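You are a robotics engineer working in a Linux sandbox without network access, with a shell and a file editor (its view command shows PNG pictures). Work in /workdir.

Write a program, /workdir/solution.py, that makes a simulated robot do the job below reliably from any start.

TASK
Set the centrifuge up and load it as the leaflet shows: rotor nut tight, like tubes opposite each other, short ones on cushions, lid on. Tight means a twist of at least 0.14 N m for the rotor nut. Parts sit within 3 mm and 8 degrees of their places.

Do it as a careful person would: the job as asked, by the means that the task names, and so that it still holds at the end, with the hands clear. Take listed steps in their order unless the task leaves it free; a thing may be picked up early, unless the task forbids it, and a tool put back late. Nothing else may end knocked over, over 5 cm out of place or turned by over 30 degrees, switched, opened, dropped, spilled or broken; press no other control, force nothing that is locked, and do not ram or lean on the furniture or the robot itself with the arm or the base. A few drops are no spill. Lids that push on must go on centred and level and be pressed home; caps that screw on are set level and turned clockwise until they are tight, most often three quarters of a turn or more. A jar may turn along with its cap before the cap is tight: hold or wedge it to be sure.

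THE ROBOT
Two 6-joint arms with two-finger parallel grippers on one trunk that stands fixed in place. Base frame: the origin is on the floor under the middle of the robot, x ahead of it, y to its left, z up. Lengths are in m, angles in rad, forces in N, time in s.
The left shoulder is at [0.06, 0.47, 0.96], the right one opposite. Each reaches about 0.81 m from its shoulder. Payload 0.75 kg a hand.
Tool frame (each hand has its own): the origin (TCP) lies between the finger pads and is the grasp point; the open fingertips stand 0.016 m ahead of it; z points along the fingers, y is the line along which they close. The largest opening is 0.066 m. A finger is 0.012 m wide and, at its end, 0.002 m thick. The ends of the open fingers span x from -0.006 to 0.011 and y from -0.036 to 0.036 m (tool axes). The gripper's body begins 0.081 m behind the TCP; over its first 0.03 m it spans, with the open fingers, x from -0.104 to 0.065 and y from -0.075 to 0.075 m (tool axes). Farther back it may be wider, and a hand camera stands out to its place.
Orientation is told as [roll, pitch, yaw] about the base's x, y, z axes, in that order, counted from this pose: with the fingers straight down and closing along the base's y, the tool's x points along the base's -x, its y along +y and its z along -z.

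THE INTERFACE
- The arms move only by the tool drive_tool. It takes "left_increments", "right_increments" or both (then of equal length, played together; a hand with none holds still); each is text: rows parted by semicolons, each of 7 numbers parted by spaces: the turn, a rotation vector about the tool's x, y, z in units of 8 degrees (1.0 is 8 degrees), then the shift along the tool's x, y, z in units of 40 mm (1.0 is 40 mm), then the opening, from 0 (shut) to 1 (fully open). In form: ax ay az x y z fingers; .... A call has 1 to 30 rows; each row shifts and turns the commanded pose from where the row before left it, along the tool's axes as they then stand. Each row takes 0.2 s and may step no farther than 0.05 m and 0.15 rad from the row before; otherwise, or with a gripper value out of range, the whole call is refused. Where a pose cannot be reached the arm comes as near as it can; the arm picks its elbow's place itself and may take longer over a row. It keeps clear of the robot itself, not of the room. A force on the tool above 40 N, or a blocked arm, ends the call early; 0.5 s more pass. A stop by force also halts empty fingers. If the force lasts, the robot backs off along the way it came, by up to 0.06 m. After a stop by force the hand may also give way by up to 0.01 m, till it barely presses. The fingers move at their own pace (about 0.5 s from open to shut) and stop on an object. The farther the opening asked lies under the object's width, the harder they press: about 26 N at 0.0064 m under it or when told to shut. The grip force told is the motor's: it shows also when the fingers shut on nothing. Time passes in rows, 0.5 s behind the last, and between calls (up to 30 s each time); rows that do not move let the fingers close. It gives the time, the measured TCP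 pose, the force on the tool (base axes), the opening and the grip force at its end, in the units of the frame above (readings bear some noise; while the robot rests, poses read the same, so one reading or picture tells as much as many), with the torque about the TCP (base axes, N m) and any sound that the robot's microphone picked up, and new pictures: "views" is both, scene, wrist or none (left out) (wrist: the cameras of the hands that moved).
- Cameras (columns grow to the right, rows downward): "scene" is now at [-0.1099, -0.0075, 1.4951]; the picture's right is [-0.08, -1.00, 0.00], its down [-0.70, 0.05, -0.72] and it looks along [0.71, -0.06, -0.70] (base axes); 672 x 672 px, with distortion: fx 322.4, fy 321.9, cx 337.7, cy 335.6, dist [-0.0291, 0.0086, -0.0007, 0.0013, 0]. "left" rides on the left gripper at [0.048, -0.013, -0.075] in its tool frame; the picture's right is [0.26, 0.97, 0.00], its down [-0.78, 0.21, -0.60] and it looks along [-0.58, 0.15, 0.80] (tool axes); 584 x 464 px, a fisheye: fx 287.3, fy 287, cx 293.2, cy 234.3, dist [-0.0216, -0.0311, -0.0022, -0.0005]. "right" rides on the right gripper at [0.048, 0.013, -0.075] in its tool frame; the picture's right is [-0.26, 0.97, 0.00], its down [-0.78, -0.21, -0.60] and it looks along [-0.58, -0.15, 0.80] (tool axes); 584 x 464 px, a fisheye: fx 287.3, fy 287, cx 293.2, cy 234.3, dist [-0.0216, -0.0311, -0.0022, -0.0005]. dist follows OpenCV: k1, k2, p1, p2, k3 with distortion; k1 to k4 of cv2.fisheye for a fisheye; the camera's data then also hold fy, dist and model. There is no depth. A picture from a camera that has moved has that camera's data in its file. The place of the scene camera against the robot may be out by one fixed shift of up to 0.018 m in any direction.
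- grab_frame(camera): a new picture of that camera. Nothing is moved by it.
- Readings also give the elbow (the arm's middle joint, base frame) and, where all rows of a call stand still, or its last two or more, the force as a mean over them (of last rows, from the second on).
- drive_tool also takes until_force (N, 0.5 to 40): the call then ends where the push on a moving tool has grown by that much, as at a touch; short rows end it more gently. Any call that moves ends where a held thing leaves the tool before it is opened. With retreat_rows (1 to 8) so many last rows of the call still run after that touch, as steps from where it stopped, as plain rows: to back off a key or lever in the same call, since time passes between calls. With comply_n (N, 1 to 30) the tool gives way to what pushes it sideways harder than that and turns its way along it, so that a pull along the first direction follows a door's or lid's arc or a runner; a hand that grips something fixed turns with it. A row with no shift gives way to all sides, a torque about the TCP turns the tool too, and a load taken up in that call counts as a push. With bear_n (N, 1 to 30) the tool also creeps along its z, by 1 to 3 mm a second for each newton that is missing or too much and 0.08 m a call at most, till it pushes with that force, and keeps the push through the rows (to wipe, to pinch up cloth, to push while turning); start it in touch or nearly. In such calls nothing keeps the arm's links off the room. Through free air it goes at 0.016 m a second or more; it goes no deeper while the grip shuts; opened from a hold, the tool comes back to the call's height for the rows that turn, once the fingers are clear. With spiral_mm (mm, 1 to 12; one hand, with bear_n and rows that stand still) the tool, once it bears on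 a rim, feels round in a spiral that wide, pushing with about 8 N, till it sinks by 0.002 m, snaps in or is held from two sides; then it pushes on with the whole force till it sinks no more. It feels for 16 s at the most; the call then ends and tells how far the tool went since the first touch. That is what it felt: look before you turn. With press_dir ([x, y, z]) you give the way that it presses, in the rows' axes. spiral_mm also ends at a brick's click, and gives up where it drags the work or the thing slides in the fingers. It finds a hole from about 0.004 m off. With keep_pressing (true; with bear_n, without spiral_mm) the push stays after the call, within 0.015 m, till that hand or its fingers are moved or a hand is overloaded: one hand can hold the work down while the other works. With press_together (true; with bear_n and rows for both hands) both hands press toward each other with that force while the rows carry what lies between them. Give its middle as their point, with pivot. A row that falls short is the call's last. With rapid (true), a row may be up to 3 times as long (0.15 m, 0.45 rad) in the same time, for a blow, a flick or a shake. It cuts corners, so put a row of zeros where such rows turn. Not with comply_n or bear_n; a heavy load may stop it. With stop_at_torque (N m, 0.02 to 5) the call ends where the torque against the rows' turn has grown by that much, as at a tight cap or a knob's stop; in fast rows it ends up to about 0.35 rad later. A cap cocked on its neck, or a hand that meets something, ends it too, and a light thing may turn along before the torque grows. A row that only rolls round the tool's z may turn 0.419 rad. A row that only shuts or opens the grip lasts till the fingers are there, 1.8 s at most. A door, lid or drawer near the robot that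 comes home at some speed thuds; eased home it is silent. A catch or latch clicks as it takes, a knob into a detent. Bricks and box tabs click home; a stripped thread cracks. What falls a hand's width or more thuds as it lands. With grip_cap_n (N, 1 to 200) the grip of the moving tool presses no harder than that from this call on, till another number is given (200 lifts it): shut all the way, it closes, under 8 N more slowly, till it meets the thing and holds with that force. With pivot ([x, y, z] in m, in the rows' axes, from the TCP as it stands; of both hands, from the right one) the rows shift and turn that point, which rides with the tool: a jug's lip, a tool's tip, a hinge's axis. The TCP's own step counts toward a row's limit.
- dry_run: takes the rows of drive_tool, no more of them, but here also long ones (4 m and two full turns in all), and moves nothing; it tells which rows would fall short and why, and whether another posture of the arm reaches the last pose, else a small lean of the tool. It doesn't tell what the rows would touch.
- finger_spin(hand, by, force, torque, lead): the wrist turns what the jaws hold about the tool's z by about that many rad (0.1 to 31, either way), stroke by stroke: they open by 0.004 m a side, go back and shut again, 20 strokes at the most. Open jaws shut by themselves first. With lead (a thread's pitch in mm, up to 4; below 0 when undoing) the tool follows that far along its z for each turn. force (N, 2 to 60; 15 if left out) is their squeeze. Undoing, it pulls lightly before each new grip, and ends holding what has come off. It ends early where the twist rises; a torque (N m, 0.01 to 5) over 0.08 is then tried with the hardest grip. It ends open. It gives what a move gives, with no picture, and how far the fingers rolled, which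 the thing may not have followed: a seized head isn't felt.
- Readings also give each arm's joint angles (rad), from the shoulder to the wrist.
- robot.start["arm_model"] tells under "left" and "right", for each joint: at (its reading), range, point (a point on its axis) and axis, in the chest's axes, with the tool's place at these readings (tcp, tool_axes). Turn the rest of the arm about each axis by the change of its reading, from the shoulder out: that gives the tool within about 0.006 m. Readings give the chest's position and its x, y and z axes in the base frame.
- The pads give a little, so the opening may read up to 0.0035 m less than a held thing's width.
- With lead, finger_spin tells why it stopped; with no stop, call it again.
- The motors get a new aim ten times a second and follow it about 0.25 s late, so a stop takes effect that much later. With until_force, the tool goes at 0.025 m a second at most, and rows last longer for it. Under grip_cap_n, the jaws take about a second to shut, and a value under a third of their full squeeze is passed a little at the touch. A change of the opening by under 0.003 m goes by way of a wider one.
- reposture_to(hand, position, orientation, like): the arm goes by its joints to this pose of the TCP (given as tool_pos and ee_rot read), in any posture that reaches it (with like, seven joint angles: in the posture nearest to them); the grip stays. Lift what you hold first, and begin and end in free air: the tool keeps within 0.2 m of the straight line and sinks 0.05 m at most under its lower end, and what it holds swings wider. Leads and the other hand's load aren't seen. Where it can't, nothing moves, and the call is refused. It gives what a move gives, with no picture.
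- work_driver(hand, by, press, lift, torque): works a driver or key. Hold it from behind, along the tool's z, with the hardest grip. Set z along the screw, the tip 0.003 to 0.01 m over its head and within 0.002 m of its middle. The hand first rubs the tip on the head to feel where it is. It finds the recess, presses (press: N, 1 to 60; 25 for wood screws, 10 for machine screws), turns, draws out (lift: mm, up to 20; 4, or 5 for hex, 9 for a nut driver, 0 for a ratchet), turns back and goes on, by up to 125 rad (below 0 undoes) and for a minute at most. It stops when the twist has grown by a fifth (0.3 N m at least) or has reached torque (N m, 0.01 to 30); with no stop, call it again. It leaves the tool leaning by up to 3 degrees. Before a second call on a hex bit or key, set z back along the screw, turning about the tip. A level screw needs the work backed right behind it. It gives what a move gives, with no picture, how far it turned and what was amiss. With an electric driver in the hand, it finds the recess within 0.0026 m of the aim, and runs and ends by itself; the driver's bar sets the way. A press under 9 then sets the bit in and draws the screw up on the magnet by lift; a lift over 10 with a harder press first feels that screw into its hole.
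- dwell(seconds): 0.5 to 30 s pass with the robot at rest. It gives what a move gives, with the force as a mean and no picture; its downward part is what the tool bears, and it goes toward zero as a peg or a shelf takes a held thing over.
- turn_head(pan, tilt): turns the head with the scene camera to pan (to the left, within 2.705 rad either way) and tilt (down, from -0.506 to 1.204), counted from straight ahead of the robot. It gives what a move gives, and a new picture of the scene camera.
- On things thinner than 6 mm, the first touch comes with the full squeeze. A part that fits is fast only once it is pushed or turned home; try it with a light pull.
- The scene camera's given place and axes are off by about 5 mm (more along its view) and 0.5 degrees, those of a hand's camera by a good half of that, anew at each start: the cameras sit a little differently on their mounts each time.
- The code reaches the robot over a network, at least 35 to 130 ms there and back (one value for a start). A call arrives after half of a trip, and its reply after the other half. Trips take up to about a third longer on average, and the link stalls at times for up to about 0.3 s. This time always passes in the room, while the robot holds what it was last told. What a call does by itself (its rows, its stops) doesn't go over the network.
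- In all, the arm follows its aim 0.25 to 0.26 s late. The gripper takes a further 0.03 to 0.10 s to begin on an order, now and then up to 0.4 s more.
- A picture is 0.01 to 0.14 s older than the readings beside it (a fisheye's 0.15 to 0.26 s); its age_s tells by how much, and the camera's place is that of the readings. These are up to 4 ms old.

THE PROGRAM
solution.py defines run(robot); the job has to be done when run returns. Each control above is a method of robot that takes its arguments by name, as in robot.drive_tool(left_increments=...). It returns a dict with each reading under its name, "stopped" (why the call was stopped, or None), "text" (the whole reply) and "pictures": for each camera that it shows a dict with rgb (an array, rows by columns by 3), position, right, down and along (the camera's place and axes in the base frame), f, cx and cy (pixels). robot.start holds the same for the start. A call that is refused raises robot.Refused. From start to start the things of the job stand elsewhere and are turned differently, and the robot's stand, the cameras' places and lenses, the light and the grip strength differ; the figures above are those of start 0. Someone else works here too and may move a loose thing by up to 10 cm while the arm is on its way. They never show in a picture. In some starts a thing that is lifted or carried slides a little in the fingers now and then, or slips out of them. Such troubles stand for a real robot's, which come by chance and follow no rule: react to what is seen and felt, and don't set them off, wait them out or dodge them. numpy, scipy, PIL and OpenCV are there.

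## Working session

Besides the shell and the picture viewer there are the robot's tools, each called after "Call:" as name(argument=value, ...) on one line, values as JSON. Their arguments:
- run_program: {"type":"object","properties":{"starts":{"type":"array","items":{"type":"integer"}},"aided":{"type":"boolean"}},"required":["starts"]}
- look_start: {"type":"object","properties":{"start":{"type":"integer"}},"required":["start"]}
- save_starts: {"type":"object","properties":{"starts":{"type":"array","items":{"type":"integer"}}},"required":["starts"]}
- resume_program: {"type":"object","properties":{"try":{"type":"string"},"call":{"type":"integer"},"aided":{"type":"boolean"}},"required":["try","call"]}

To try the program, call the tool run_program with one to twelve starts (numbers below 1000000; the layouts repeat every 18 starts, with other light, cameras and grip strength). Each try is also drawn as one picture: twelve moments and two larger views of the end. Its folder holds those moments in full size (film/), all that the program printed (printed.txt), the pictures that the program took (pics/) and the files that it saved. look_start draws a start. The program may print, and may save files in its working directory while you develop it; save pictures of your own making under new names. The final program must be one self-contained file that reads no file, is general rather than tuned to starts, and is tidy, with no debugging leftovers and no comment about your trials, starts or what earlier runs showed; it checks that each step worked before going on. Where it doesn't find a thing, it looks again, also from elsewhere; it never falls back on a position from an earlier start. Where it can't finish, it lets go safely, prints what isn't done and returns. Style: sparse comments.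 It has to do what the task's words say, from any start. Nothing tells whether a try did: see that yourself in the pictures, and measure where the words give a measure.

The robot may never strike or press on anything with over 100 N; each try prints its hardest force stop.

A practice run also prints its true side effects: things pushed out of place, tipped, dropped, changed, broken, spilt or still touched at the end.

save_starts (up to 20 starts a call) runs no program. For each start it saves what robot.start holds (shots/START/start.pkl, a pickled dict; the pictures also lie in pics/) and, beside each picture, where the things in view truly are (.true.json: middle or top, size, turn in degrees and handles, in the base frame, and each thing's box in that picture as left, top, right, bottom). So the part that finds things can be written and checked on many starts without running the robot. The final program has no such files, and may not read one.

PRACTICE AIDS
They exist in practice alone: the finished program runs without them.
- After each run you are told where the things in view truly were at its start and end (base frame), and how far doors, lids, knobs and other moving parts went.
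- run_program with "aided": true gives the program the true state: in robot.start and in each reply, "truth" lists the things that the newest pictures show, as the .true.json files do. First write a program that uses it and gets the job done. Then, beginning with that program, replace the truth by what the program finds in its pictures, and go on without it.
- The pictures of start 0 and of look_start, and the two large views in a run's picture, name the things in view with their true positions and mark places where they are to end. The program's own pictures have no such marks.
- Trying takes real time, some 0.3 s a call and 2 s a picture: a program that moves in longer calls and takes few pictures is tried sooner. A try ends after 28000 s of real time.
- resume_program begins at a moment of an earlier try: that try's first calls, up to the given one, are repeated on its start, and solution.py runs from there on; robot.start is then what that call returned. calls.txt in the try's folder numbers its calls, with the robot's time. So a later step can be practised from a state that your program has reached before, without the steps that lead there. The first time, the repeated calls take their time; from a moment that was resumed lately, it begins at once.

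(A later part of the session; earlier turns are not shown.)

```bash
cd /workdir; cat src/p5_bench.py src/p6_plan.py
```

```text
# ---------------------------------------------------------------- what stands on the table

def likeness(view, kind, T):
    """How well the best blob of a picture fits a part in a pose, and that blob."""
    middle = carry(T, kind.middle)
    blobs = view.blobs(kind.hue)
    if not blobs or view.at(view.blind, view.project(middle)):
        return 0.0, None
    expected = Blob(view.project(carry(T, kind.patch)))
    size = np.linalg.norm(expected.axes)
    leeway = view.f[0] * (0.012 + 0.005 / norm(middle - pos(view.T))) + 0.15 * size
    misfits = [(norm(b.middle - expected.middle) / leeway) ** 2
               + (np.linalg.norm(b.axes - expected.axes) / (0.16 * size + 0.5)) ** 2 for b in blobs]
    return np.exp(-min(misfits)) * min(1, size / 8), blobs[int(np.argmin(misfits))]


class Bench:
    def __init__(self):
        self.machine, self.leaflet, self.trays, self.parts = Part(None, None), None, [], []

    def all(self, kind, seated=False):
        return [p for p in self.parts if p.kind is kind and p.seated == seated]

    def floor(self, points):
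        """The height of the surface under points."""
        height = np.zeros(np.shape(points)[:-1])
        for tray in self.trays:
            height[(abs(carry(inv(tray), points)[..., :2]) < TRAY_HALF).all(-1)] = TRAY_FLOOR
        P = carry(inv(self.machine.T), points)[..., :2]
        height[(abs(P - BODY_MIDDLE) < BODY_HALF).all(-1)] = DECK
        height[norm(P) < BOWL] = SHAFT_TOP if self.all(ROTOR, True) else BOWL_FLOOR
        return TABLE + height

    def gap(self, points, without=None, limit=0.03):
        """How far points are from everything but the table top, up to a limit."""
        P = np.reshape(points, (-1, 3))
        gap = np.minimum(box_gap(P[:, 0] - 0.17, P[:, 2] - 0.9), limit)
        if self.leaflet is not None:
            gap = np.minimum(gap, leaflet_gap(carry(inv(self.leaflet), P)))
        low = np.flatnonzero(P[:, 2] < TABLE + 0.165 + limit)
        solids = ([(self.machine.T, 0.24, machine_gap)] + [(tray, 0.2, tray_gap) for tray in self.trays]
                  + [(p.T, np.hypot(p.kind.radius, p.kind.length), p.kind.gap) for p in self.parts if p is not without])
        P = P[low]
        squares = (P ** 2).sum(1)
        for T, reach, solid in solids:
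            near = squares - 2 * P @ pos(T) + pos(T) @ pos(T) < (reach + limit) ** 2
            if near.any():
                gap[low[near]] = np.minimum(gap[low[near]], solid(carry(inv(T), P[near])))
        return gap.reshape(np.shape(points)[:-1])

    def landmark(self, eye):
        """The outline of the centrifuge, with its rotor once that is in."""
        rotor = self.all(ROTOR, True)
        if not rotor:
            return machine_outline(eye)
        T = inv(self.machine.T) @ rotor[0].T
        E = placed(T, rotor_outline(carry(inv(T), eye)))
        return np.vstack([rim_outline(eye), label_outline(eye), E[seen_through(E, eye, RECESS - 2 * MM, DECK)]])

    def in_sight(self, view, point, without=None):
        return (not view.at(view.blind, view.project(point))
                and self.gap(np.linspace(point, pos(view.T), 60), without).min() > 0)

    def guesses(self, view, blob, kind):
        """Poses in which a part could rest so as to show as a blob."""
        rests = [(kind.middle[2], [np.eye(4)])]
        if kind.lies:
            rests.append((kind.radius, rz(np.arange(12 if kind.length > 0.03 else 6) * 30 * DEG) @ ry(np.pi / 2)))
        for (height, turns), level in itertools.product(rests, (0, TRAY_FLOOR, BOWL_FLOOR, SHAFT_TOP, DECK)):
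            P = view.on_level(blob.middle, TABLE + level + height)
            size = blob.area * (norm(P - pos(view.T)) / view.f[0]) ** 2 / (np.ptp(kind.patch[:, 0]) * np.ptp(kind.patch, axis=0)[1:])
            if (size.max() > 0.4 and size.min() < 2 and abs(self.floor(P) - TABLE - level) < MM and 0.23 < P[0] < 0.85
                    and (level == SHAFT_TOP or self.gap(P) > min(kind.grip_radius, height) / 2)):
                for R in turns:
                    T = move(P) @ R @ move(-kind.middle)
                    yield move(P - view.on_level(Blob(view.project(carry(T, kind.patch))).middle, P[2])) @ T

    def find(self, views, kind, least):
        """Adds the parts of a kind that the pictures show and that are not yet known."""
        known = [likeness(view, p.kind, p.T) for view in views for p in self.parts if p.kind.hue == kind.hue]
        used, options, found = {blob for score, blob in known if score > 0.1}, [], []
        for view in views:
            for blob in view.blobs(kind.hue):
                guesses = [] if blob in used else [(likeness(view, kind, T)[0], T) for T in self.guesses(view, blob, kind)]
                guesses.sort(key=lambda guess: -guess[0] * (1 + axis(guess[1])[2]))
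                options += [(T, [likeness(v, kind, T) for v in views]) for score, T in guesses[:3] if score > 0.25]
        while options:
            scores = [sum(s for s, blob in marks if blob not in used) * (0.75 + 0.25 * axis(T)[2]) for T, marks in options]
            T, marks = options.pop(int(np.argmax(scores)))
            surplus = sum(p.kind is kind for p in self.parts) >= kind.count
            if max(scores) < least * (1 + 0.1 * len(views) * surplus):
                break
            part = Part(kind, T)
            seen = [(v, blob) for v, (s, blob) in zip(views, marks) if s > 0.1 and blob not in used]
            used |= {blob for _, blob in seen}
            matched = self.refine(sorted((v for v, _ in seen), key=lambda v: norm(pos(v.T) - pos(T)))[:3], part, 6 * MM)
            part.score = max(scores), matched  #D
            if self.gap(part.middle()) > 2 * MM or self.floor(part.middle()) == TABLE + SHAFT_TOP:
                self.parts.append(part)
                found.append(part)
        return found

    def refine(self, views, part, reach):
        """Fits a resting part to pictures. Returns the share of its outline that was matched."""
        kind, about, shifts = part.kind, move(part.middle()), steps(reach, max(reach / 6, 1.5 * MM))
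        if part.lying():
            part.T = search(views, kind.outline, part.T, grid(0, 0, steps(np.pi, 0.1), shifts[::2], shifts[::2], 0), about)
        turns = steps(0.52, 0.08) if kind is ROTOR else 0
        T = search(views, kind.outline, part.T, grid(0, 0, turns, shifts, shifts, 0), about)
        sway = 5 if kind is ROTOR or part.lying() else 1.5
        part.T, matched = fit(views, kind.outline, T, spread([sway, sway, 10], [5, 5, 1.5]), move(carry(T, kind.middle)))
        return matched


# ---------------------------------------------------------------- choosing grips, ways and viewpoints

PAD = np.array([0.0037, 0, 0.0115])
TILTS, TURNS = steps(90 * DEG, 5 * DEG), np.arange(24) * 15 * DEG
GAPE, SLIP, FEASIBLE = 0.014, 0.008, 12
CARRY_HEIGHT = TABLE + 0.14


class Seat:
    """Where a part belongs; how far up its axis from there it starts to go in; how far up it is let go."""

    def __init__(self, kind, host, T, rims, release):
        self.kind, self.host, self.local, self.rims, self.release = kind, host, T, rims, release
        self.entry, self.costs = rims[0], {}

    def pose(self, height=0.0):
        return self.host.T @ self.local @ move(0, 0, height)


def grips(kind):
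    """The tool in a part's frame, for all tilts about the line of the pads and all turns round the part."""
    return move(0, 0, kind.grip_height) @ rz(TURNS) @ ry(np.pi - TILTS[:, None]) @ move(-PAD)


def strain(q):
    nearness = np.minimum(q - LOW, HIGH - q)
    cost = 3 * np.exp(-np.maximum(nearness, 0) / 0.08).sum(-1) + 0.1 * abs(q[..., 3]) + 0.05 * abs(q[..., 5])
    return np.where(nearness.min(-1) > 0, cost, np.inf)


def standoff(T):
    """The pose from which the camera sees a grip's place from clear above everything."""
    back = T @ move(0, 0, -min(0.1 / max(-axis(T)[2], 0.1), 0.17))
    return move(0, 0, max(0.02, CARRY_HEIGHT + 0.02 - back[2, 3])) @ back


class Planner:
    def __init__(self, bench):
        self.bench = bench

    def crowding(self, arm, poses, opening, without=None):
        """Grows from 0 to 10 as the hand's margin to its surroundings is used up."""
        P = hand_points(arm.side, opening)
        margin = 3 * MM + 0.08 * np.minimum(0.0165 - P[:, 2], 0.12)
        W = carry(poses, P)
        gap = np.minimum(self.bench.gap(W, without), W[..., 2] - TABLE + 2 * MM)
        return 10 * np.maximum(1 - gap / margin, 0).max(-1) ** 2

    def cost(self, arm, stages, opening, without=None):
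        cost = np.max([strain(arm.joints(T)) for T in stages], 0)
        for T in stages:
            hopeful = cost < FEASIBLE
            if hopeful.any():
                cost[hopeful] += self.crowding(arm, T[hopeful], opening, without)
        return cost

    def grasps(self, part):
        T = part.T @ grips(part.kind)
        tips = carry(T, finger_hulls(2 * part.kind.grip_radius + GAPE)[0][:4])[..., 2].min(-1)
        return move(0, 0, np.clip(self.bench.floor(part.middle()) + 2 * MM - tips, 0, 4 * MM)) @ T

    def pick_costs(self, arm, part):
        T = self.grasps(part)
        cost = self.cost(arm, [T], 2 * part.kind.grip_radius + GAPE, part) + 0.3 * strain(arm.joints(move(0, 0, 0.06) @ T))
        if part.kind is ROTOR:
            cost[:, abs(wrap(TURNS + 90 * DEG, 60 * DEG)) > DEG] = np.inf
        return cost + 30 * np.maximum(abs(T[..., 2, 1]) - abs(axis(part.T)[2]) * 0.2, 0) ** 2

    def place_costs(self, arm, seat, holds, without):
        stages = [seat.pose(height) @ holds for height in (seat.release, seat.entry + 0.012)]
        return self.cost(arm, stages, 2 * seat.kind.grip_radius + SLIP, without)

    def grip(self, arm, part, seat):
        """The cost and the tool pose of the best grip that takes a part to a seat."""
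        if arm.side not in seat.costs:
            cost = self.place_costs(arm, seat, grips(part.kind), part)
            period = 4 if part.kind is ROTOR else 1
            seat.costs[arm.side] = np.tile(cost.reshape(len(TILTS), -1, period).min(1), len(TURNS) // period)
        T = self.grasps(part)
        cost = seat.costs[arm.side] + (TILTS[:, None] / DEG / 50) ** 2 + (TILTS[:, None] < -0.1)
        if cost.min() < FEASIBLE:
            cost = cost + self.pick_costs(arm, part) + 0.05 * abs(arm.joints(T) - arm.q).sum(-1)
        best = np.unravel_index(cost.argmin(), cost.shape)
        return cost[best], T[best]

    def apart(self, arm, q, other, other_q):
        """The gap between two arms for each of the first one's postures, against all of the other's."""
        def cloud(a, joints):
            hand = carry(a.pose(joints), hand_points(a.side, a.opening)[::7])
            return np.concatenate([hand, a.forearm(joints)], 1), np.repeat([0.01, 0.045], [hand.shape[1], 7])

        (P, r), (Q, s) = cloud(arm, np.atleast_2d(q)), cloud(other, np.atleast_2d(other_q))
        return np.array([(cdist(points, Q.reshape(-1, 3)) - r[:, None] - np.tile(s, len(Q))).min() for points in P])

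    def headroom(self, arm, q):
        P = hand_points(arm.side, max(arm.opening, arm.grip * STROKE))[::2]
        if arm.held:
            P = np.vstack([P, carry(arm.hold, np.vstack(arm.held.kind.hulls) * 1.0)])
        W = carry(arm.pose(q), P)
        return np.minimum(self.bench.gap(W, arm.held), W[..., 2] - TABLE - 0.09).min(-1)

    def way(self, arm, goal):
        """Joint angles from here to a goal, arching as high as needed to clear everything."""
        s = np.linspace(0, 1, int(abs(goal - arm.q).max() / 0.06) + 4)[:, None]
        options = []
        for rise in (0, 0.08, 0.16, 0.28, 0.45):
            path = arm.q + s * (goal - arm.q) - rise * np.sqrt(4 * s * (1 - s)) * np.eye(6)[1]
            room = self.headroom(arm, path)
            options.append((room[1:-1].min(), path[1:]))
            if options[-1][0] >= min(0.025, room[0] - MM, room[-1] - MM):
                break
        return max(options, key=lambda option: option[0])[1]

    def viewpoints(self, arm, target, distance):
        """Postures that show a point from clear above the table, and how steeply each looks down."""
        toward = target - SHOULDER[arm.side]
        turn, tilt, roll = np.array(list(itertools.product(steps(0.6, 0.3), np.arange(-0.45, 1.3, 0.15), steps(2.6, 0.65)))).T
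        R = aim(np.arctan2(toward[1], toward[0]) + turn, tilt) @ rz(roll)
        C = R @ arm.mount @ rx(0.12)
        q = arm.joints(move(target - pos(C) - distance * axis(C)) @ R)
        good = (slack(q) > 0.05) & (axis(C)[:, 2] < -0.5)
        P = carry(arm.pose(q[good]), hand_points(arm.side, STROKE)[::5])
        good[good] = ((P[..., 2].min(1) > CARRY_HEIGHT) & (self.bench.gap(P).min(1) > 0.029)
                      & (abs(P[..., 1]).max(1) < max(0.58, abs(target[1]) + 0.08)))
        return q[good], -axis(C)[good, 2]
```

```bash
cd /workdir; cat src/p7_see.py
```

```text
# ---------------------------------------------------------------- moving about and looking

def neutral(view, machine):
    """The camera's colour cast, from the grey bowl."""
    colour = np.median(view.at(view.rgb, view.project(carry(machine, hoop(0.06, BOWL_FLOOR, 60, ANY)[:, :3]))), 0)
    return colour / colour.mean()


class Station:
    def __init__(self, robot):
        self.robot, self.bench = robot, Bench()
        self.planner, self.arms = Planner(self.bench), [Arm(robot, side) for side in SHOULDER]
        self.scene_white, self.scene_fix = 1.0, np.eye(4)

    def other(self, arm):
        return self.arms[1 - self.arms.index(arm)]

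    def home(self, arm):
        return arm.joints(move(SHOULDER[arm.side] + [0.22, 0, 0.09]) @ aim(0, 0))

    def travel(self, arm, goal, opening=None):
        path, other = self.planner.way(arm, np.clip(goal, LOW, HIGH)), self.other(arm)
        if self.planner.apart(arm, path[::2], other, other.q).min() < 0.04:
            other.follow(self.planner.way(other, self.home(other)))
        if opening is not None:
            arm.grip = opening / STROKE
        if arm.follow(path, 0.7 if arm.held else 1.1):
            raise Trouble('the %s arm was stopped on its way' % arm.side)

    def park(self, arm):
        if abs(arm.q - self.home(arm)).max() > 0.1:
            self.travel(arm, self.home(arm))

    def overview(self):
        view = View(self.robot.grab_frame(camera='scene')['pictures']['scene'], self.scene_white)
        view.T = self.scene_fix @ view.T
        return view.without([hull for arm in self.arms for hull in arm.hulls()])

    def wake(self):
        for arm in self.arms:
            arm.reposture(self.home(arm))
            arm.find_mount()

    def find_machine(self):
        for pan, tilt in ((0, 0.85), (0.3, 0.8), (-0.3, 0.8)):
            picture = self.robot.turn_head(pan=pan, tilt=tilt)['pictures']['scene']
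            view = View(picture)
            shifts = grid(0, 0, 0, steps(0.2, 5 * MM), steps(0.4, 5 * MM), 0)
            T = search([view], lambda eye: hoop(RECESS, DECK, 60, DARK), move(0.45, 0, TABLE), shifts)
            T = search([view], label_outline, T, grid(0, 0, steps(np.pi, 0.03), 0, 0, 0))
            T, matched = fit([view], machine_outline, T, spread([0, 0, 5], [20, 20, 0]), spans=(4, 3, 2, 2))
            if matched > 0.6:
                self.bench.machine.T, self.scene_white = T, neutral(view, T)
                return View(picture, self.scene_white)
        raise Trouble('the centrifuge was not found')

    def find_furniture(self, view):
        bench, y = self.bench, self.bench.machine.T[1, 3]
        shifts = steps(0.08, 8 * MM), steps(0.13, 8 * MM), 0
        bench.leaflet = search([view], leaflet_outline, move(0.77, y, TABLE), grid(0, 0, steps(0.28, 0.04), *shifts))
        turns = np.concatenate([steps(0.2, 0.04), steps(0.2, 0.04) + np.pi])
        bench.trays = [search([view], tray_outline, move(0.45, y + side, TABLE), grid(0, 0, turns, *shifts))
                       for side in (0.33, -0.33)]

    def calibrate(self):
        """Fits the arms' errors and the centrifuge's place to all sightings of it."""
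        machine = self.bench.machine

        def residuals(x):
            M, found = move(x[0], x[1], TABLE) @ rz(x[2]), [(x[:2] - pos(machine.T)[:2]) / 0.02]
            for arm, errors in zip(self.arms, x[3:].reshape(2, -1)):
                found.append(errors / ERROR_SPREAD)
                if arm.sightings:
                    q, camera = map(np.array, zip(*arm.sightings))
                    miss = untwist(inv(M @ camera) @ true_pose(arm.side, q, errors) @ arm.mount)
                    found.append((miss / spread(0.25, 1)).ravel())
            return np.concatenate(found)

        x = np.concatenate([pos(machine.T)[:2], [heading(machine.T)], *(arm.errors for arm in self.arms)])
        x = least_squares(residuals, x, loss='soft_l1', f_scale=2, x_scale=0.01, max_nfev=12).x
        machine.T = move(x[0], x[1], TABLE) @ rz(x[2])
        for arm, errors in zip(self.arms, x[3:].reshape(2, -1)):
            arm.errors = errors

    def get_bearings(self, arm):
        """Looks at the centrifuge from postures far apart, to learn what the arm's readings miss."""
        views, visited, machine = [], [], self.bench.machine
        for _ in range(10):
            q, steep = self.planner.viewpoints(arm, pos(machine.T) + 0.08 * UP, 0.24 if arm.sightings else 0.31)
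            novelty = cdist(q * [3, 3, 2, 1, 1.5, 0.6], np.array(visited) * [3, 3, 2, 1, 1.5, 0.6]).min(1) if visited else -strain(q)
            visited.append(q[np.argmax(novelty - 0.4 * strain(q) - 0.05 * abs(q - arm.q).sum(1) + np.minimum(steep, 0.75) * 4)])
            self.travel(arm, visited[-1])
            view, reach = arm.look(), 0.17 if len(arm.sightings) < 2 else 0.05
            turns = steps(reach, 0.014)
            T = search([view], machine_outline, machine.T, grid(turns, turns, steps(0.7 * reach, 0.03), 0, 0, steps(reach / 8, 0.02)), view.T)
            T, matched = fit([view], machine_outline, T, spread(4, 20), view.T, (12, 8, 6, 4, 3, 2, 2), machine.T)
            note('bearing', arm.side, round(matched, 2), len(view.outline(machine_outline, T)), six(inv(view.T) @ T @ inv(machine.T) @ view.T))  #D
            if matched > 0.85 and len(view.outline(machine_outline, T)) > 120:
                if not arm.sightings:
                    arm.white = neutral(view, T)
                else:
                    views.append((view, inv(T) @ view.T))
                arm.sightings.append((arm.q, inv(T) @ view.T))
                self.calibrate()
            if len(arm.sightings) >= 6:
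                return views
        raise Trouble('the %s hand camera could not make out the centrifuge' % arm.side)

    def look_at(self, arm, target, distance, shun=()):
        q, steep = self.planner.viewpoints(arm, target, distance)
        if not len(q):
            return []
        cost = 4 * (1 - steep) + 0.3 * strain(q) + 0.1 * abs(q - arm.q).sum(1)
        for view in shun:
            cost += 2 * np.exp(-(norm(pos(arm.pose(q) @ arm.mount) - pos(view.T)) / 0.1) ** 2)
        self.travel(arm, q[cost.argmin()], STROKE)
        return [arm.look()]

    def sweep(self, arm, places, distance, shun=()):
        y = self.bench.machine.T[1, 3]
        return [view for x, side in places
                for view in self.look_at(arm, np.array([x, y - MIRROR[arm.side] * side, TABLE]), distance, shun)]

    def survey(self):
        self.wake()
        scene = self.find_machine()
        self.find_furniture(scene)
        told, views, sightings = self.bench.machine.T, [], []
        for arm in self.arms:
            sightings += self.get_bearings(arm)
            self.park(arm) if arm is self.arms[0] else None
        self.scene_fix = self.bench.machine.T @ inv(told)
        scene.T, self.bench.leaflet = self.scene_fix @ scene.T, self.scene_fix @ self.bench.leaflet
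        for view, camera in sightings:
            view.T = self.bench.machine.T @ camera
        for arm in self.arms[::-1]:
            views += self.sweep(arm, ((0.64, 0.08), (0.65, 0.28), (0.62, 0.48), (0.38, 0.48), (0.38, 0.27)), 0.32)
            self.park(arm)
        for i, tray in enumerate(self.scene_fix @ np.array(self.bench.trays)):
            near = [view for view in views if norm(pos(view.T) - pos(tray)) < 0.42]
            self.bench.trays[i] = fit(near, tray_outline, tray, spread([0, 0, 3], [10, 10, 0]), spans=(10, 7, 5, 3))[0]
        for kind in KINDS:
            self.bench.find([scene, *views, *(view for view, _ in sightings)], kind, 0.6)
        note('machine', six(self.bench.machine.T), [(e.errors[18:] / MM).round(1) for e in self.arms])  #D
        for p in self.bench.parts: note('part', p.kind.name, np.round(p.score, 2), six(p.T))  #D

    def notice(self, view, wanted=None):
        """Brings the loose parts up to date with a picture."""
        bench = self.bench
        for part in [p for p in bench.parts if not p.seated and p is not view.arm.held]:
            uv = view.project(part.middle())
            if norm(part.middle() - pos(view.T)) > 0.3 or not bench.in_sight(view, part.middle(), part):
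                continue
            if likeness(view, part.kind, part.T)[0] > 0.2 and part is not wanted and part.kind.radius < 0.05:
                bench.refine([view], part, 3 * MM)
            elif not view.at(view.blind, view.project(carry(part.T, part.kind.patch))).any():
                if view.at(view.mask(part.kind.hue), 0.7 * view.project(carry(part.T, part.kind.patch)) + 0.3 * uv).mean() < 0.1:
                    note('gone', part.kind.name, six(part.T))  #D
                    bench.parts.remove(part)
        for kind in KINDS:
            for p in bench.find([view], kind, 0.5):  #D
                note('new', kind.name, six(p.T), p.score)  #D

    def anchor(self, view):
        """Corrects a hand's pose by where its camera sees the centrifuge."""
        arm, M = view.arm, self.bench.machine.T
        clutter = [h for p in self.bench.parts if p.kind is not ROTOR and p.seated or p in (a.held for a in self.arms) for h in p.hulls()]
        clear = view.without(clutter + self.other(arm).hulls())
        T, matched = fit([clear], self.bench.landmark, M, spread(0.7, 3), view.T, (9, 6, 4, 3, 2, 2))
        note('  anchor', arm.side, round(matched, 2), len(clear.outline(self.bench.landmark, T)), six(inv(view.T) @ T @ inv(M) @ view.T))  #D
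        show('anchor', clear, self.bench.landmark, T)  #D
        if matched > 0.6:
            arm.fix, view.T = M @ inv(T) @ arm.fix, M @ inv(T) @ view.T
        return matched > 0.6

    def watch(self, arm, busy):
        """Brings an idle arm to where its camera sees into the bowl, clear of the other's postures."""
        other, target = self.other(arm), pos(self.bench.machine.T) + DECK * UP
        q, steep = self.planner.viewpoints(arm, target, 0.27)
        cost = 6 * abs(steep - 0.7) + 0.3 * strain(q) + 0.15 * abs(q - arm.q).sum(1) + 8 * norm(pos(arm.pose(q)) - SHOULDER[arm.side])
        for goal in q[np.argsort(cost)[:40]]:
            if self.planner.apart(arm, goal, other, busy)[0] > 0.05:
                if abs(goal - arm.q).max() > 0.05:
                    arm.fix = np.eye(4)
                    self.travel(arm, goal, STROKE)
                return True
        self.park(arm)
        return False
```

```bash
cd /workdir; cat src/p8_job.py dev/x9.py dev/dbg.py dev/rec.py
```

```text
# ---------------------------------------------------------------- the job

def gripped(kind, hold):
    """A part's pose in the hand once the pads have squared it between them."""
    point, direction = carry(hold, [0, 0, kind.grip_height]) * [1, 0, 1], unit(axis(hold) * [1, 0, 1])
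    T = twist([*np.cross(axis(hold), direction), 0, 0, 0]) @ hold
    return move(point - carry(T, [0, 0, kind.grip_height])) @ T


class Job(Station):
    def choose(self, seat):
        options = [(*self.planner.grip(arm, part, seat), arm, part) for part in self.bench.all(seat.kind) for arm in self.arms]
        note('options', [(round(o[0], 1), o[2].side[0]) for o in options])  #D
        return min(options, key=lambda option: option[0])

    def pick(self, arm, part, seat, T):
        bench, kind = self.bench, part.kind
        arm.fix = np.eye(4)
        self.travel(arm, arm.joints(standoff(T)), 2 * kind.grip_radius + GAPE)
        far = arm.look()
        self.notice(far, part)
        if part not in bench.parts:
            raise Trouble('the %s has been moved' % kind.name)
        matched = bench.refine([far], part, 8 * MM)
        show('far', far, kind.outline, part.T)  #D
        cost, T = self.planner.grip(arm, part, seat)
        note('pick', kind.name, arm.side, round(cost, 1), 'far %.2f' % matched, six(part.T), 'grip', six(inv(T) @ part.T), arm.q.round(2))  #D
        grip = inv(part.T) @ T
        if norm(untwist(inv(T) @ arm.pose())[:3]) > 0.2:
            self.travel(arm, arm.joints(standoff(T)))
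        arm.glide(move(0, 0, 0.028) @ T)
        near, before = arm.look(), part.T
        matched = bench.refine([far, near], part, 0)
        part.T = fit([near], kind.outline, part.T, spread(0.5, [3, 3, 0.5]), move(part.middle()), (3, 2, 2))[0]
        show('near', near, kind.outline, part.T)  #D
        note('  near %.2f' % matched, ((pos(part.T) - pos(before)) / MM).round(1), six(part.T))  #D
        T = move(carry(part.T, [0, 0, kind.grip_height]) - carry(before, [0, 0, kind.grip_height])) @ T
        arm.settle(move(PAD), T @ move(PAD), spread(1.5, [0.7, 1, 1]), 0.012)
        arm.jaws(0)
        note('  shut %.1f' % (arm.opening / MM), six(inv(arm.pose()) @ part.T))  #D
        if abs(arm.opening - 2 * kind.grip_radius) > 4 * MM:
            raise Trouble('the fingers missed the %s' % kind.name)
        arm.held, arm.hold = part, gripped(kind, inv(arm.pose()) @ part.T)
        rise = max(0.02, CARRY_HEIGHT - np.vstack(part.hulls())[:, 2].min())
        arm.glide(move(0, 0, rise) @ arm.pose())

    def measure(self, arm, seat, watched):
        """Finds the held part against its seat, from this hand's camera and the other's."""
        part, views = arm.held, [arm.look()]
        self.anchor(views[0])
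        if watched:
            views.append(self.other(arm).look())
            self.anchor(views[1])
            views[1] = views[1].without(arm.hulls())
        part.T = arm.pose() @ arm.hold
        about = arm.pose() @ move(PAD)
        T = search(views, part.kind.outline, part.T, grid(0, 0, steps(0.3, 0.03), 0, 0, 0)) if part.kind is ROTOR else part.T
        T, matched = fit(views, part.kind.outline, T, spread([1.5, 4, 1.5], [2, 1, 2]), about, (8, 6, 4, 3, 2, 2))
        for v in views: show('held', v, part.kind.outline, T)  #D
        note('  held %.2f' % matched, six(inv(about) @ T @ inv(part.T) @ about), 'to seat', six(inv(seat.pose()) @ T))  #D
        part.T, arm.hold = T, inv(arm.pose()) @ T
        return matched

    def lower(self, arm, seat, spin):
        """Feeds the held part down its seat's axis. False if it meets something on the way."""
        owed, waits, leeway = 0.0, 0, spread([0.6, 0.6, 1], [0.4, 0.4, 2])
        for _ in range(70):
            x, y, height = pos(inv(seat.pose()) @ arm.held.T)
            note('   lower', six(inv(seat.pose() @ spin) @ arm.held.T), arm.force, round(owed / MM))  #D
            if height < seat.release + MM or owed > 0.012:
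                break
            above = [height - rim for rim in seat.rims if height > rim]
            step = min(6 * MM, height - seat.release, *(d - 2 * MM if d > 3.5 * MM else 5 * MM for d in above))
            if above and min(above) < 3.5 * MM and np.hypot(x, y) > (0.5 + 0.1 * waits) * MM:
                step, waits = 0, waits + 1
            arm.nudge(arm.hold, seat.pose() @ move(0.25 * x, 0.25 * y, height - step) @ spin, leeway)
            owed = max(0, owed + 0.85 * step - height + pos(inv(seat.pose()) @ arm.held.T)[2])
        return height < seat.release + 2 * MM

    def place(self, arm, seat):
        part, kind = arm.held, seat.kind
        holds = rz(TURNS[::4] if kind is ROTOR else TURNS) @ inv(arm.hold)
        cost = self.planner.place_costs(arm, seat, holds, part) + 0.05 * abs(arm.joints(seat.pose() @ holds) - arm.q).sum(-1)
        spin = holds[cost.argmin()] @ arm.hold

        def tool(height):
            return seat.pose(height) @ spin @ inv(arm.hold)

        ready = tool(seat.entry + 0.012)
        above = move(0, 0, max(0.01, CARRY_HEIGHT - carry(ready @ arm.hold, np.vstack(kind.hulls))[:, 2].min())) @ ready
        note('place', round(cost.min(), 1), arm.joints(ready).round(2))  #D
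        self.travel(arm, arm.joints(above))
        watched = self.watch(self.other(arm), arm.joints(np.array([above, ready, tool(seat.release)])))
        arm.glide(ready)
        self.measure(arm, seat, watched)
        arm.glide(tool(seat.entry + 0.008))
        if not self.lower(arm, seat, spin) and kind is not NUT:
            self.measure(arm, seat, watched)
            down = arm.pose()[:3, :3].T @ -axis(seat.pose())
            r = self.robot.drive_tool(**{arm.side + '_increments': '0 0 0 0 0 0 0'}, bear_n=6, spiral_mm=3, press_dir=down.tolist())
            arm.read(r)
            note(r['text'], r['stopped'], six(inv(seat.pose()) @ part.T))
            arm.order = arm.q.copy()
        self.measure(arm, seat, watched)
        arm.held = None
        arm.jaws(2 * kind.grip_radius + SLIP)
        part.T, part.seated = seat.pose() @ spin, True
        T = move(0.02 * axis(seat.pose())) @ arm.pose()
        arm.glide(T, move(0, 0, max(0.02, CARRY_HEIGHT + 0.03 - T[2, 3])) @ T)
        views = [a.look() for a in self.arms if a is arm or watched]
        part.seated = kind is not ROTOR
        for view in views:
            self.anchor(view)
        views[1:] = [view.without(arm.hulls()) for view in views[1:]]
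        T, matched = fit(views, kind.outline, part.T, spread(3, 3), move(part.middle()))
        for v in views: show('after', v, kind.outline, T)  #D
        note('  after %.2f' % matched, six(inv(seat.pose()) @ T))  #D
        part.seated = True
        if kind is NUT: part.T = move(0, 0, 0.007) @ part.T
        return part

    def tighten(self, nut):
        spindle = pos(self.bench.machine.T)
        arm = min(self.arms, key=lambda a: norm(spindle - SHOULDER[a.side]))
        x, y, _ = spindle - SHOULDER[arm.side]

        def tool(angle, z):
            return move(*spindle[:2], z + NUT.grip_height) @ aim(np.arctan2(y, x) + angle, 25 * DEG) @ move(-PAD)

        arc, z = np.linspace(50, -50, 11) * DEG, nut.T[2, 3]
        self.travel(arm, arm.joints(tool(arc[0], z + 0.06)), 0.044)
        arm.glide(tool(arc[0], z + 0.03))
        view = arm.look()
        self.anchor(view)
        def st(tag):  #D
            T = inv(self.bench.machine.T) @ arm.pose() @ move(PAD)  #D
            note(tag, (pos(T)/MM).round(1), 'yaw %.1f'%(heading(T)/DEG), arm.force, arm.torque, '%.1f'%(arm.opening/MM))  #D
        z = nut.T[2, 3] - 0.005
        for stroke in range(36):
            arm.settle(move(PAD), tool(arc[0], z) @ move(PAD), spread(3, [1.2, 1.2, 1.5]), 0.012)
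            arm.jaws(0)
            stopped = arm.follow(arm.joints(np.array([tool(a, z - 0.001) for a in arc[1:]])), 0.6, stop_at_torque=0.3)
            st('turned')
            if stroke % 4 == 3 or stopped:
                r = self.robot.grab_frame(camera=self.other(arm).side)
                note([(t['name'], t['centre'], t['yaw']) for t in r['truth'] if t['name'] in ('rotor', 'rotor nut') or 'nut' in t['name']])
            if stopped:
                a = wrap(heading(arm.pose() @ inv(tool(0, z))))
                for k in range(8):
                    arm.follow(arm.joints(np.array([tool(a - 2 * DEG * (k + 1), z)])))
                    st('more')
                if arm.torque[2] > 0.15:
                    break
            arm.jaws(0.044)
            arm.glide(*(tool(a, z) for a in arc[::-1] if a > wrap(heading(arm.pose() @ inv(tool(0, z))))), speed=1)
        arm.jaws(0.044)
        st('open')
        arm.glide(move(0, 0, 0.06) @ arm.pose())
        view = arm.look()
        self.anchor(view)
        T, matched = fit([view], NUT.outline, nut.T, spread(1, [1, 1, 6]))
        note('nut', matched, six(inv(self.bench.machine.T) @ T))

    def bring(self, seat):
        cost, T, arm, part = self.choose(seat)
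        self.pick(arm, part, seat, T)
        return self.place(arm, seat)

    def work(self):
        machine = self.bench.machine
        if not self.bench.parts:
            self.survey()
            snapshot(self)  #D
        if not self.bench.all(RING, True):
            self.bring(Seat(RING, machine, move(0, 0, BASE_TOP), (STUD_TOP - BASE_TOP, SHAFT_TOP - BASE_TOP), 0.002))
            snapshot(self)  #D
        if not self.bench.all(ROTOR, True):
            self.bring(Seat(ROTOR, machine, move(0, 0, BASE_TOP + 0.01) @ rz(30 * DEG), (STUD_TOP - BASE_TOP - 0.01, SHAFT_TOP - BASE_TOP - 0.01), 0.002))
            snapshot(self)  #D
        rotor = self.bench.all(ROTOR, True)[0]
        nut = self.bring(Seat(NUT, rotor, move(0, 0, HUB_TOP), (STUD_TOP - BASE_TOP - 0.01 - HUB_TOP,), 0.0))
        snapshot(self)  #D
        self.tighten(nut)
        snapshot(self)  #D


def run(robot):
    robot = Recorder(robot)  #D
    job = restore(robot) or Job(robot)  #D
    try:
        job.work()
    except Done: pass  #D
    finally:  #D
        finish(robot)  #D
def relocate(self, arm, guess):
    machine = self.bench.machine
    view, = self.look_at(arm, pos(guess) + 0.08 * UP, 0.26)
    T = search([view], self.bench.landmark, guess, grid(0, 0, steps(0.2, 0.02), steps(0.03, 0.004), steps(0.03, 0.004), 0))
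    T, matched = fit([view], self.bench.landmark, T, spread([1, 1, 5], [10, 10, 3]), spans=(9, 6, 4, 3, 2, 2))
    note('relocate', matched, six(inv(machine.T) @ T))
    machine.T = move(*pos(T)[:2], TABLE) @ rz(heading(T))

def slide(self, by):
    machine, way = self.bench.machine, np.array([np.sign(by), 0, 0])
    turn, tilt, roll = np.array(list(itertools.product(TURNS, np.arange(5, 35, 5) * DEG, TURNS))).T
    starts = []
    for arm in self.arms:
        side = np.array([0, -MIRROR[arm.side], 0])
        T = move(pos(machine.T) + (LEDGE - 0.022) * UP + 0.03 * way + 0.05 * side) @ aim(turn, tilt) @ rz(roll) @ move(-PAD)
        P = hand_points(arm.side, 0)
        across = ((carry(T, P) - pos(machine.T)) @ side).min(1)
        cost = (self.planner.cost(arm, [T], 0) + strain(arm.joints(move((abs(by) + 0.04) * way) @ T))
                + 20 * (axis(T) @ way - 0.2) ** 2 + tilt + 300 * np.maximum(0.03 - across, 0))
        T, free = T[cost.argmin()], np.arange(0, 0.06, MM)
        free = free[np.argmax(self.bench.gap(carry(move(free[:, None] * way) @ T, P)).min(1) < 0)]
        note('slide', arm.side, cost.min(), six(T), arm.joints(T), free)
        arm.fix = np.eye(4)
        arm.reposture(arm.q)
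        self.travel(arm, arm.joints(move(0.09 * UP) @ T), 0)
        starts.append((T, move(free * way) @ T))
    for arm, (T, touch) in zip(self.arms, starts):
        arm.glide(T, touch)
    for _ in range(40):
        gone = [(pos(arm.pose()) - pos(touch)) @ way for arm, (_, touch) in zip(self.arms, starts)]
        for arm, (_, T) in zip(self.arms, starts): note('  push', six(inv(move(pos(T))) @ arm.pose() @ inv(T) @ move(pos(T))), arm.force, ((arm.order - arm.q) / DEG).round(1))
        if np.mean(gone) > abs(by) or any(arm.nudge(move(PAD), move((np.mean(gone) + 0.009) * way + UP * (arm.pose()[2, 3] - touch[2, 3] + 0.0005 * arm.force[2] * (arm.force[2] > 0))) @ touch @ move(PAD), spread(2, 2))
                                          for arm, (_, touch) in zip(self.arms, starts)):
            break
    for arm, (T, _) in zip(self.arms, starts):
        arm.glide(move(np.mean(gone) * way) @ T, move(np.mean(gone) * way + 0.09 * UP) @ T)
    relocate(self, arm, move(np.mean(gone) * way) @ machine.T)

def run(robot):
    robot = Recorder(robot); job = restore(robot)
    try:
        slide(job, -0.09); slide(job, 0.05)
    finally: finish(robot)
import pickle, json, glob, os, sys, time
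np.set_printoptions(linewidth=200, suppress=True, precision=2)
def draw(view, Es=(), c=None, h=None, sc=2, gain=1.0, blind=False, text='', flip=True):
    im=np.clip(255*(view.rgb[...,::-1]/255.)**(1/gain),0,255).astype(np.uint8)
    if blind: im[view.blind>0]=im[view.blind>0]//2+np.array([0,40,0],np.uint8)
    if c is None: x0=y0=0; W,H=view.size
    else: x0,y0,W,H=c[0]-h,c[1]-h,2*h,2*h
    M=np.array([[sc,0,-x0*sc+(sc-1)/2],[0,sc,-y0*sc+(sc-1)/2]],float)
    im=cv2.warpAffine(im,M,(int(W*sc),int(H*sc)),flags=cv2.INTER_CUBIC)
    for i,E in enumerate(Es):
        for q in view.project(np.atleast_2d(E)[:,:3]):
            if np.all(abs(q)<3000): cv2.circle(im,tuple((M@[q[0],q[1],1]*16).astype(int)),14,[(0,255,0),(0,255,255),(255,255,0),(255,0,255)][i%4],-1,cv2.LINE_AA,4)
    if flip and view.fisheye: im=im[::-1,::-1].copy()
    if text: cv2.putText(im,text,(4,16),0,0.5,(0,255,255),1)
    return im
def tile(ims,cols,out='/workdir/v/a.png'):
    ims=list(ims); H=max(i.shape[0] for i in ims); W=max(i.shape[1] for i in ims)
    ims=[cv2.copyMakeBorder(i,0,H-i.shape[0],0,W-i.shape[1],0) for i in ims]
    while len(ims)%cols: ims.append(np.zeros_like(ims[0]))
    cv2.imwrite(out,np.vstack([np.hstack(ims[i:i+cols]) for i in range(0,len(ims),cols)]))
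def six(T): v=untwist(T); return np.r_[v[:3]/DEG,v[3:]/MM].round(1)
def truth(s): return json.load(open(f'/workdir/shots/{s}/pics/000_scene.true.json'))['things']
def true_machine(s):
    c=[t for t in truth(s) if t['name']=='centrifuge'][0]
    return move(*c['centre'][:2],TABLE)@rz(np.radians(c['yaw']+90))@move(0.025,0,0)
NAMES={'damper ring':'RING','rotor':'ROTOR','tube sleeve':'SLEEVE','tube cushion':'CUSHION','short green-capped tube':'GREEN_TUBE','purple-capped tube':'PURPLE_TUBE','yellow-capped tube':'YELLOW_TUBE'}
def true_parts(things):
    out=[]
    for t in things:
        k=globals().get(NAMES.get(t['name'],'LID' if 'lid' in t['name'] else 'NUT' if 'nut' in t['name'] else '-'))
        if k: out.append((k,move(*t['centre'][:2],t['foot_top_z'][0])@rz(np.radians(t['yaw'])),t))
    return out
def all_true(lists):
    out=[]
    for things in lists:
        for k,T,t in true_parts(things or []):
            if not any(k is k2 and norm(pos(T)-pos(T2))<0.004 for k2,T2,_ in out): out.append((k,T,t))
    return out

class Recorder:
    """Passes calls on to the robot and keeps the replies."""
    def __init__(s, robot):
        s.robot, s.Refused, s.start, s.n, s.t0 = robot, robot.Refused, robot.start, 0, time.time()
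        s.f = open('calls.pkl', 'wb'); s.keep('start', {}, robot.start); s.truth = robot.start.get('truth'); s.pics = 0; s.busy = 0
    def keep(s, name, kw, r):
        r = {k: v for k, v in r.items() if k not in SHOULDER and k != 'scene'}
        if r.get('pictures'): r['pictures'] = {c: {**p, 'rgb': cv2.imencode('.png', p['rgb'])[1]} for c, p in r['pictures'].items()}
        pickle.dump((name, kw, r), s.f); s.f.flush()
    def __getattr__(s, name):
        def call(**kw):
            t = time.time(); r = getattr(s.robot, name)(**kw); s.busy += time.time() - t; s.n += 1; s.keep(name, kw, r)
            if r.get('pictures'): s.truth = r.get('truth'); s.pics += 1
            return r
        return call
def records(folder):
    out = []
    with open(folder + '/calls.pkl', 'rb') as f:
        while True:
            try: out.append(pickle.load(f))
            except EOFError: return out
def unpack(r):
    r = dict(r)
    if r.get('pictures'): r['pictures'] = {c: {**p, 'rgb': cv2.imdecode(p['rgb'], 1)} for c, p in r['pictures'].items()}
    return r
class Done(BaseException): pass
class Replayer:
    def __init__(s, folder, n=0):
        s.log = records(folder); s.n = n; s.start = unpack(s.log[n][2]); s.Refused = KeyError; s.truth = s.start.get('truth'); s.t0 = time.time(); s.pics = 0; s.busy = 0
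    def __getattr__(s, name):
        def call(**kw):
            s.n += 1
            if s.n >= len(s.log) or s.log[s.n][0] != name: raise Done((s.n, name))
            r = unpack(s.log[s.n][2])
            if r.get('pictures'): s.truth = r.get('truth')
            return r
        return call
LOG={'t0':time.time(),'robot':None,'shows':[],'f':None,'n':0}
def note(*a):
    r=LOG['robot']
    if LOG['f'] is None: LOG['f']=open('log.txt','w') if r is not None and not isinstance(r,Replayer) else sys.stdout
    print('%3d %4d'%(r.n if r else 0,time.time()-LOG['t0']),*a,file=LOG['f'],flush=True)
def show(tag,view,shape,T):
    r=LOG['robot']; E=view.outline(shape,T)
    if not len(E): return
    uv=view.project(E[:,:3]); c=(uv.min(0)+uv.max(0))/2; h=int(max(45,np.ptp(uv,axis=0).max()/2+15))
    os.makedirs('show',exist_ok=True); LOG['n']+=1
    cv2.imwrite('show/%03d_%03d_%s.jpg'%(r.n,LOG['n'],tag),draw(view,[E],c=c.astype(int),h=h,sc=190/h,text='%d %s'%(r.n,tag),gain=1.3))
class _P(pickle.Pickler):
    def persistent_id(s,o):
        if isinstance(o,Kind): return o.name
        if isinstance(o,(Recorder,Replayer)): return 'robot'
        if isinstance(o,type) and o.__name__ in ('Job','Arm','Bench','Planner','Part','Seat'): return 'class '+o.__name__
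def snapshot(job):
    r=LOG['robot']; os.makedirs('snap',exist_ok=True)
    with open('snap/%03d.pkl'%r.n,'wb') as f: _P(f).dump(job)
    note('snapshot',round(time.time()-LOG['t0']))
def thaw(path,robot):
    class U(pickle.Unpickler):
        def persistent_load(s,i): return robot if i=='robot' else globals()[i[6:]] if i.startswith('class ') else [k for k in KINDS if k.name==i][0]
    return U(open(path,'rb')).load()
def restore(robot):
    LOG['robot']=robot; LOG['t0']=time.time()
    if robot.start['clock']<1: return None
    path=open('/workdir/dev/resume.txt').read().strip(); robot.n=int(os.path.basename(path)[:3])
    job=thaw(path,robot)
    for a in job.arms:
        if a.side+'_tool_pos' in robot.start: a.read(robot.start)
        a.reposture(a.q)
    return job
def finish(robot):
    note('end: %d calls %d pics, %.0f s, %.0f s waiting'%(robot.n,robot.pics,time.time()-LOG['t0'],robot.busy))
```

View /workdir/start0/pics/000_scene.png

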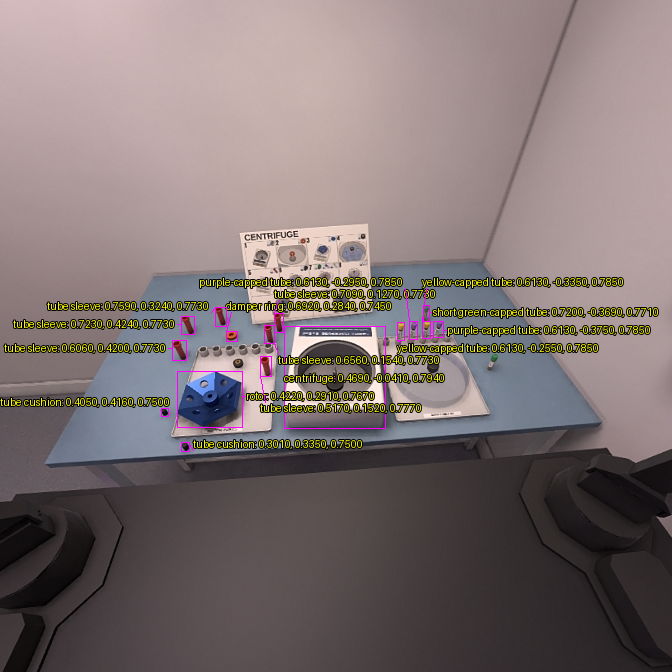

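```bash
cd /workdir; ls runs; cat dev/ld.py dev/lay.py dev/l10.py dev/sh.py dev/sv.py; ls runs/021_start1 runs/021_start1/snap; cat runs/021_start1/printed.txt | tail -20; cat dev/resume.txt
```

```text
002_start1
003_start1
004_start1
005_start2
005_start3
005_start7
006_start1
007_start1
008_start10
009_start27
009_start33
009_start34
009_start35
010_start2
010_start7
011_start7
012_start7
013_start7
014_start7
015_start7
016_start7
017_start7
018_start7
019_start7
020_start7
021_start1
021_start11
021_start12
021_start13
021_start15
021_start16
021_start17
021_start2
021_start4
021_start9
022_start15
023_start15
024_start15
import glob
for f in sorted(glob.glob('/workdir/src/p*.py'))+['/workdir/dev/dbg.py','/workdir/dev/rec.py']: exec(compile(open(f).read(),f,'exec'))
class Fake:
    def __init__(s,n): s.start=pickle.load(open(f'/workdir/shots/{n}/start.pkl','rb'))
def layout(n):
    job=Job(Fake(n)); b=job.bench; b.machine.T=true_machine(n)
    view=View(job.robot.start['pictures']['scene']); view=View(job.robot.start['pictures']['scene'],neutral(view,b.machine.T))
    T,m=fit([view],machine_outline,b.machine.T,spread([0,0,5],[20,20,0]),spans=(10,6,4,3,2,2)); view.T=b.machine.T@inv(T)@view.T
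    job.find_furniture(view)
    b.trays=[fit([view],tray_outline,t,spread([0,0,3],[10,10,0]),spans=(4,3,2))[0] for t in b.trays]
    lists=[json.load(open(f))['things'] for f in glob.glob(f'/workdir/shots/{n}/pics/*.true.json')]
    for k,T,t in all_true(lists):
        if t['tilt']>45: T=move(t['centre'])@rz(np.radians(t['yaw']))@ry(np.pi/2)@move(0,0,-k.length/2)
        if k is ROTOR: T=T@rz(90*DEG)
        b.parts.append(Part(k,T))
    if not b.all(LID):
        tray=max(b.trays,key=lambda t:norm(pos(t)-pos(b.all(ROTOR)[0].T))); b.parts.append(Part(LID,tray@move(-0.02,0,TRAY_FLOOR)))
    for k in (RING,NUT,GREEN_TUBE,CUSHION):
        if len(b.all(k))<k.count:
            f=b.find([view],k,0.15)
            for p in f[k.count-len(b.all(k))+len(f):]: b.parts.remove(p)
    for a in job.arms: a.q=job.home(a)
    return job
exec(open('/workdir/dev/ld.py').read()); exec(open('/workdir/dev/lay.py').read())
for n in map(int,sys.argv[1:]):
    t0=time.time(); job=layout(n); b=job.bench; M=b.machine
    out=['L%d'%n+' missing '+str([(k.name,k.count-len(b.all(k))) for k in KINDS if len(b.all(k))!=k.count])]
    def do(seat):
        parts=b.all(seat.kind)
        if not parts: out.append(seat.kind.name[:4]+':-'); p=Part(seat.kind,seat.pose()); p.seated=True; b.parts.append(p); return p
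        o=[(job.planner.grip(a,p,seat)[0],a.side[0],p) for p in parts for a in job.arms]
        c,s,p=min(o,key=lambda x:x[0])
        txt='%s:%s%.1f'%(seat.kind.name[:4],s,c)
        if c>6: txt+='[%s pick %s place %s]'%((pos(inv(M.T)@p.T)/MM).round()[:2],['%.0f'%job.planner.pick_costs(a,p).min() for a in job.arms],['%.0f'%seat.costs[a.side].min() for a in job.arms])
        if c>4: out.append(txt.replace("'",''))
        p.T,p.seated=seat.pose(),True
        return p
    do(Seat(RING,M,move(0,0,BASE_TOP),(STUD_TOP-BASE_TOP,),0.002))
    R=do(Seat(ROTOR,M,move(0,0,BASE_TOP+0.01)@rz(30*DEG),(STUD_TOP-BASE_TOP-0.01,),0.002))
    do(Seat(NUT,R,move(0,0,HUB_TOP),(0.016,),0.007))
    S=[do(Seat(SLEEVE,R,rz(k*60*DEG)@MOUTH@move(0,0,-0.0585),(0.0585,),0.008)) for k in range(6)]
    for k in (0,3):
        p=do(Seat(CUSHION,S[k],move(0,0,0.002),(0.064,),0.054))
    for k,kind in enumerate([GREEN_TUBE,YELLOW_TUBE,PURPLE_TUBE]*2):
        do(Seat(kind,S[k],move(0,0,0.085-kind.length),(kind.length-0.019,),0.008))
    do(Seat(LID,M,move(0,0,LEDGE),(DECK-LEDGE,),0.0))
    print(' '.join(out),'%.0fs'%(time.time()-t0),flush=True)
import sys,glob,cv2,numpy as np
run=glob.glob('/workdir/runs/'+sys.argv[1]+'*')[0]; a,b=int(sys.argv[2]),int(sys.argv[3]); tags=sys.argv[4].split(',') if len(sys.argv)>4 else None
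fs=[f for f in sorted(glob.glob(run+'/show/*.jpg')) if a<=int(f.split('/')[-1][:3])<=b and (not tags or f[:-4].split('_')[-1] in tags)]
ims=[cv2.resize(cv2.imread(f),(380,380)) for f in fs[:20]]; c=min(5,len(ims))
while len(ims)%c: ims.append(ims[0]*0)
cv2.imwrite('/workdir/v/a.png',np.vstack([np.hstack(ims[i:i+c]) for i in range(0,len(ims),c)])); print(len(fs))
exec(open('/workdir/dev/ld.py').read())
for f in sorted(glob.glob('/workdir/runs/'+sys.argv[1]+'*')):
    job=thaw(sorted(glob.glob(f+'/snap/*.pkl'))[0],None); b=job.bench
    R=records(f); tr=all_true([r[2].get('truth') for r in R])
    errs=[];un=[]
    for p in b.parts:
        d=[(norm(pos(T)[:2]-carry(p.T,[0,0,p.kind.length/2])[:2]),T) for k,T,t in tr if k is p.kind]
        e=min([x[0] for x in d],default=9)
        (errs if e<0.015 else un).append(round(e/MM) if e<0.015 else (p.kind.name,(pos(p.T)).round(3).tolist(),np.round(p.score,2).tolist()))
    miss=[(k.name,t['centre']) for k,T,t in tr if not any(p.kind is k and norm(pos(T)[:2]-pos(p.T)[:2])<0.02 for p in b.parts)]
    print(f[-8:],len(b.parts),'err',max(errs),np.median(errs),'unmatched',un,'missed',miss,[(k.name,len(b.all(k))) for k in KINDS if len(b.all(k))!=k.count],'lying',[p.kind.name for p in b.parts if p.lying()])
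runs/021_start1:
calls.pkl
calls.txt
film
film.png
log.txt
pics
printed.txt
snap
solution.py

runs/021_start1/snap:
058.pkl
/workdir/runs/021_start15/snap/058.pkl
```

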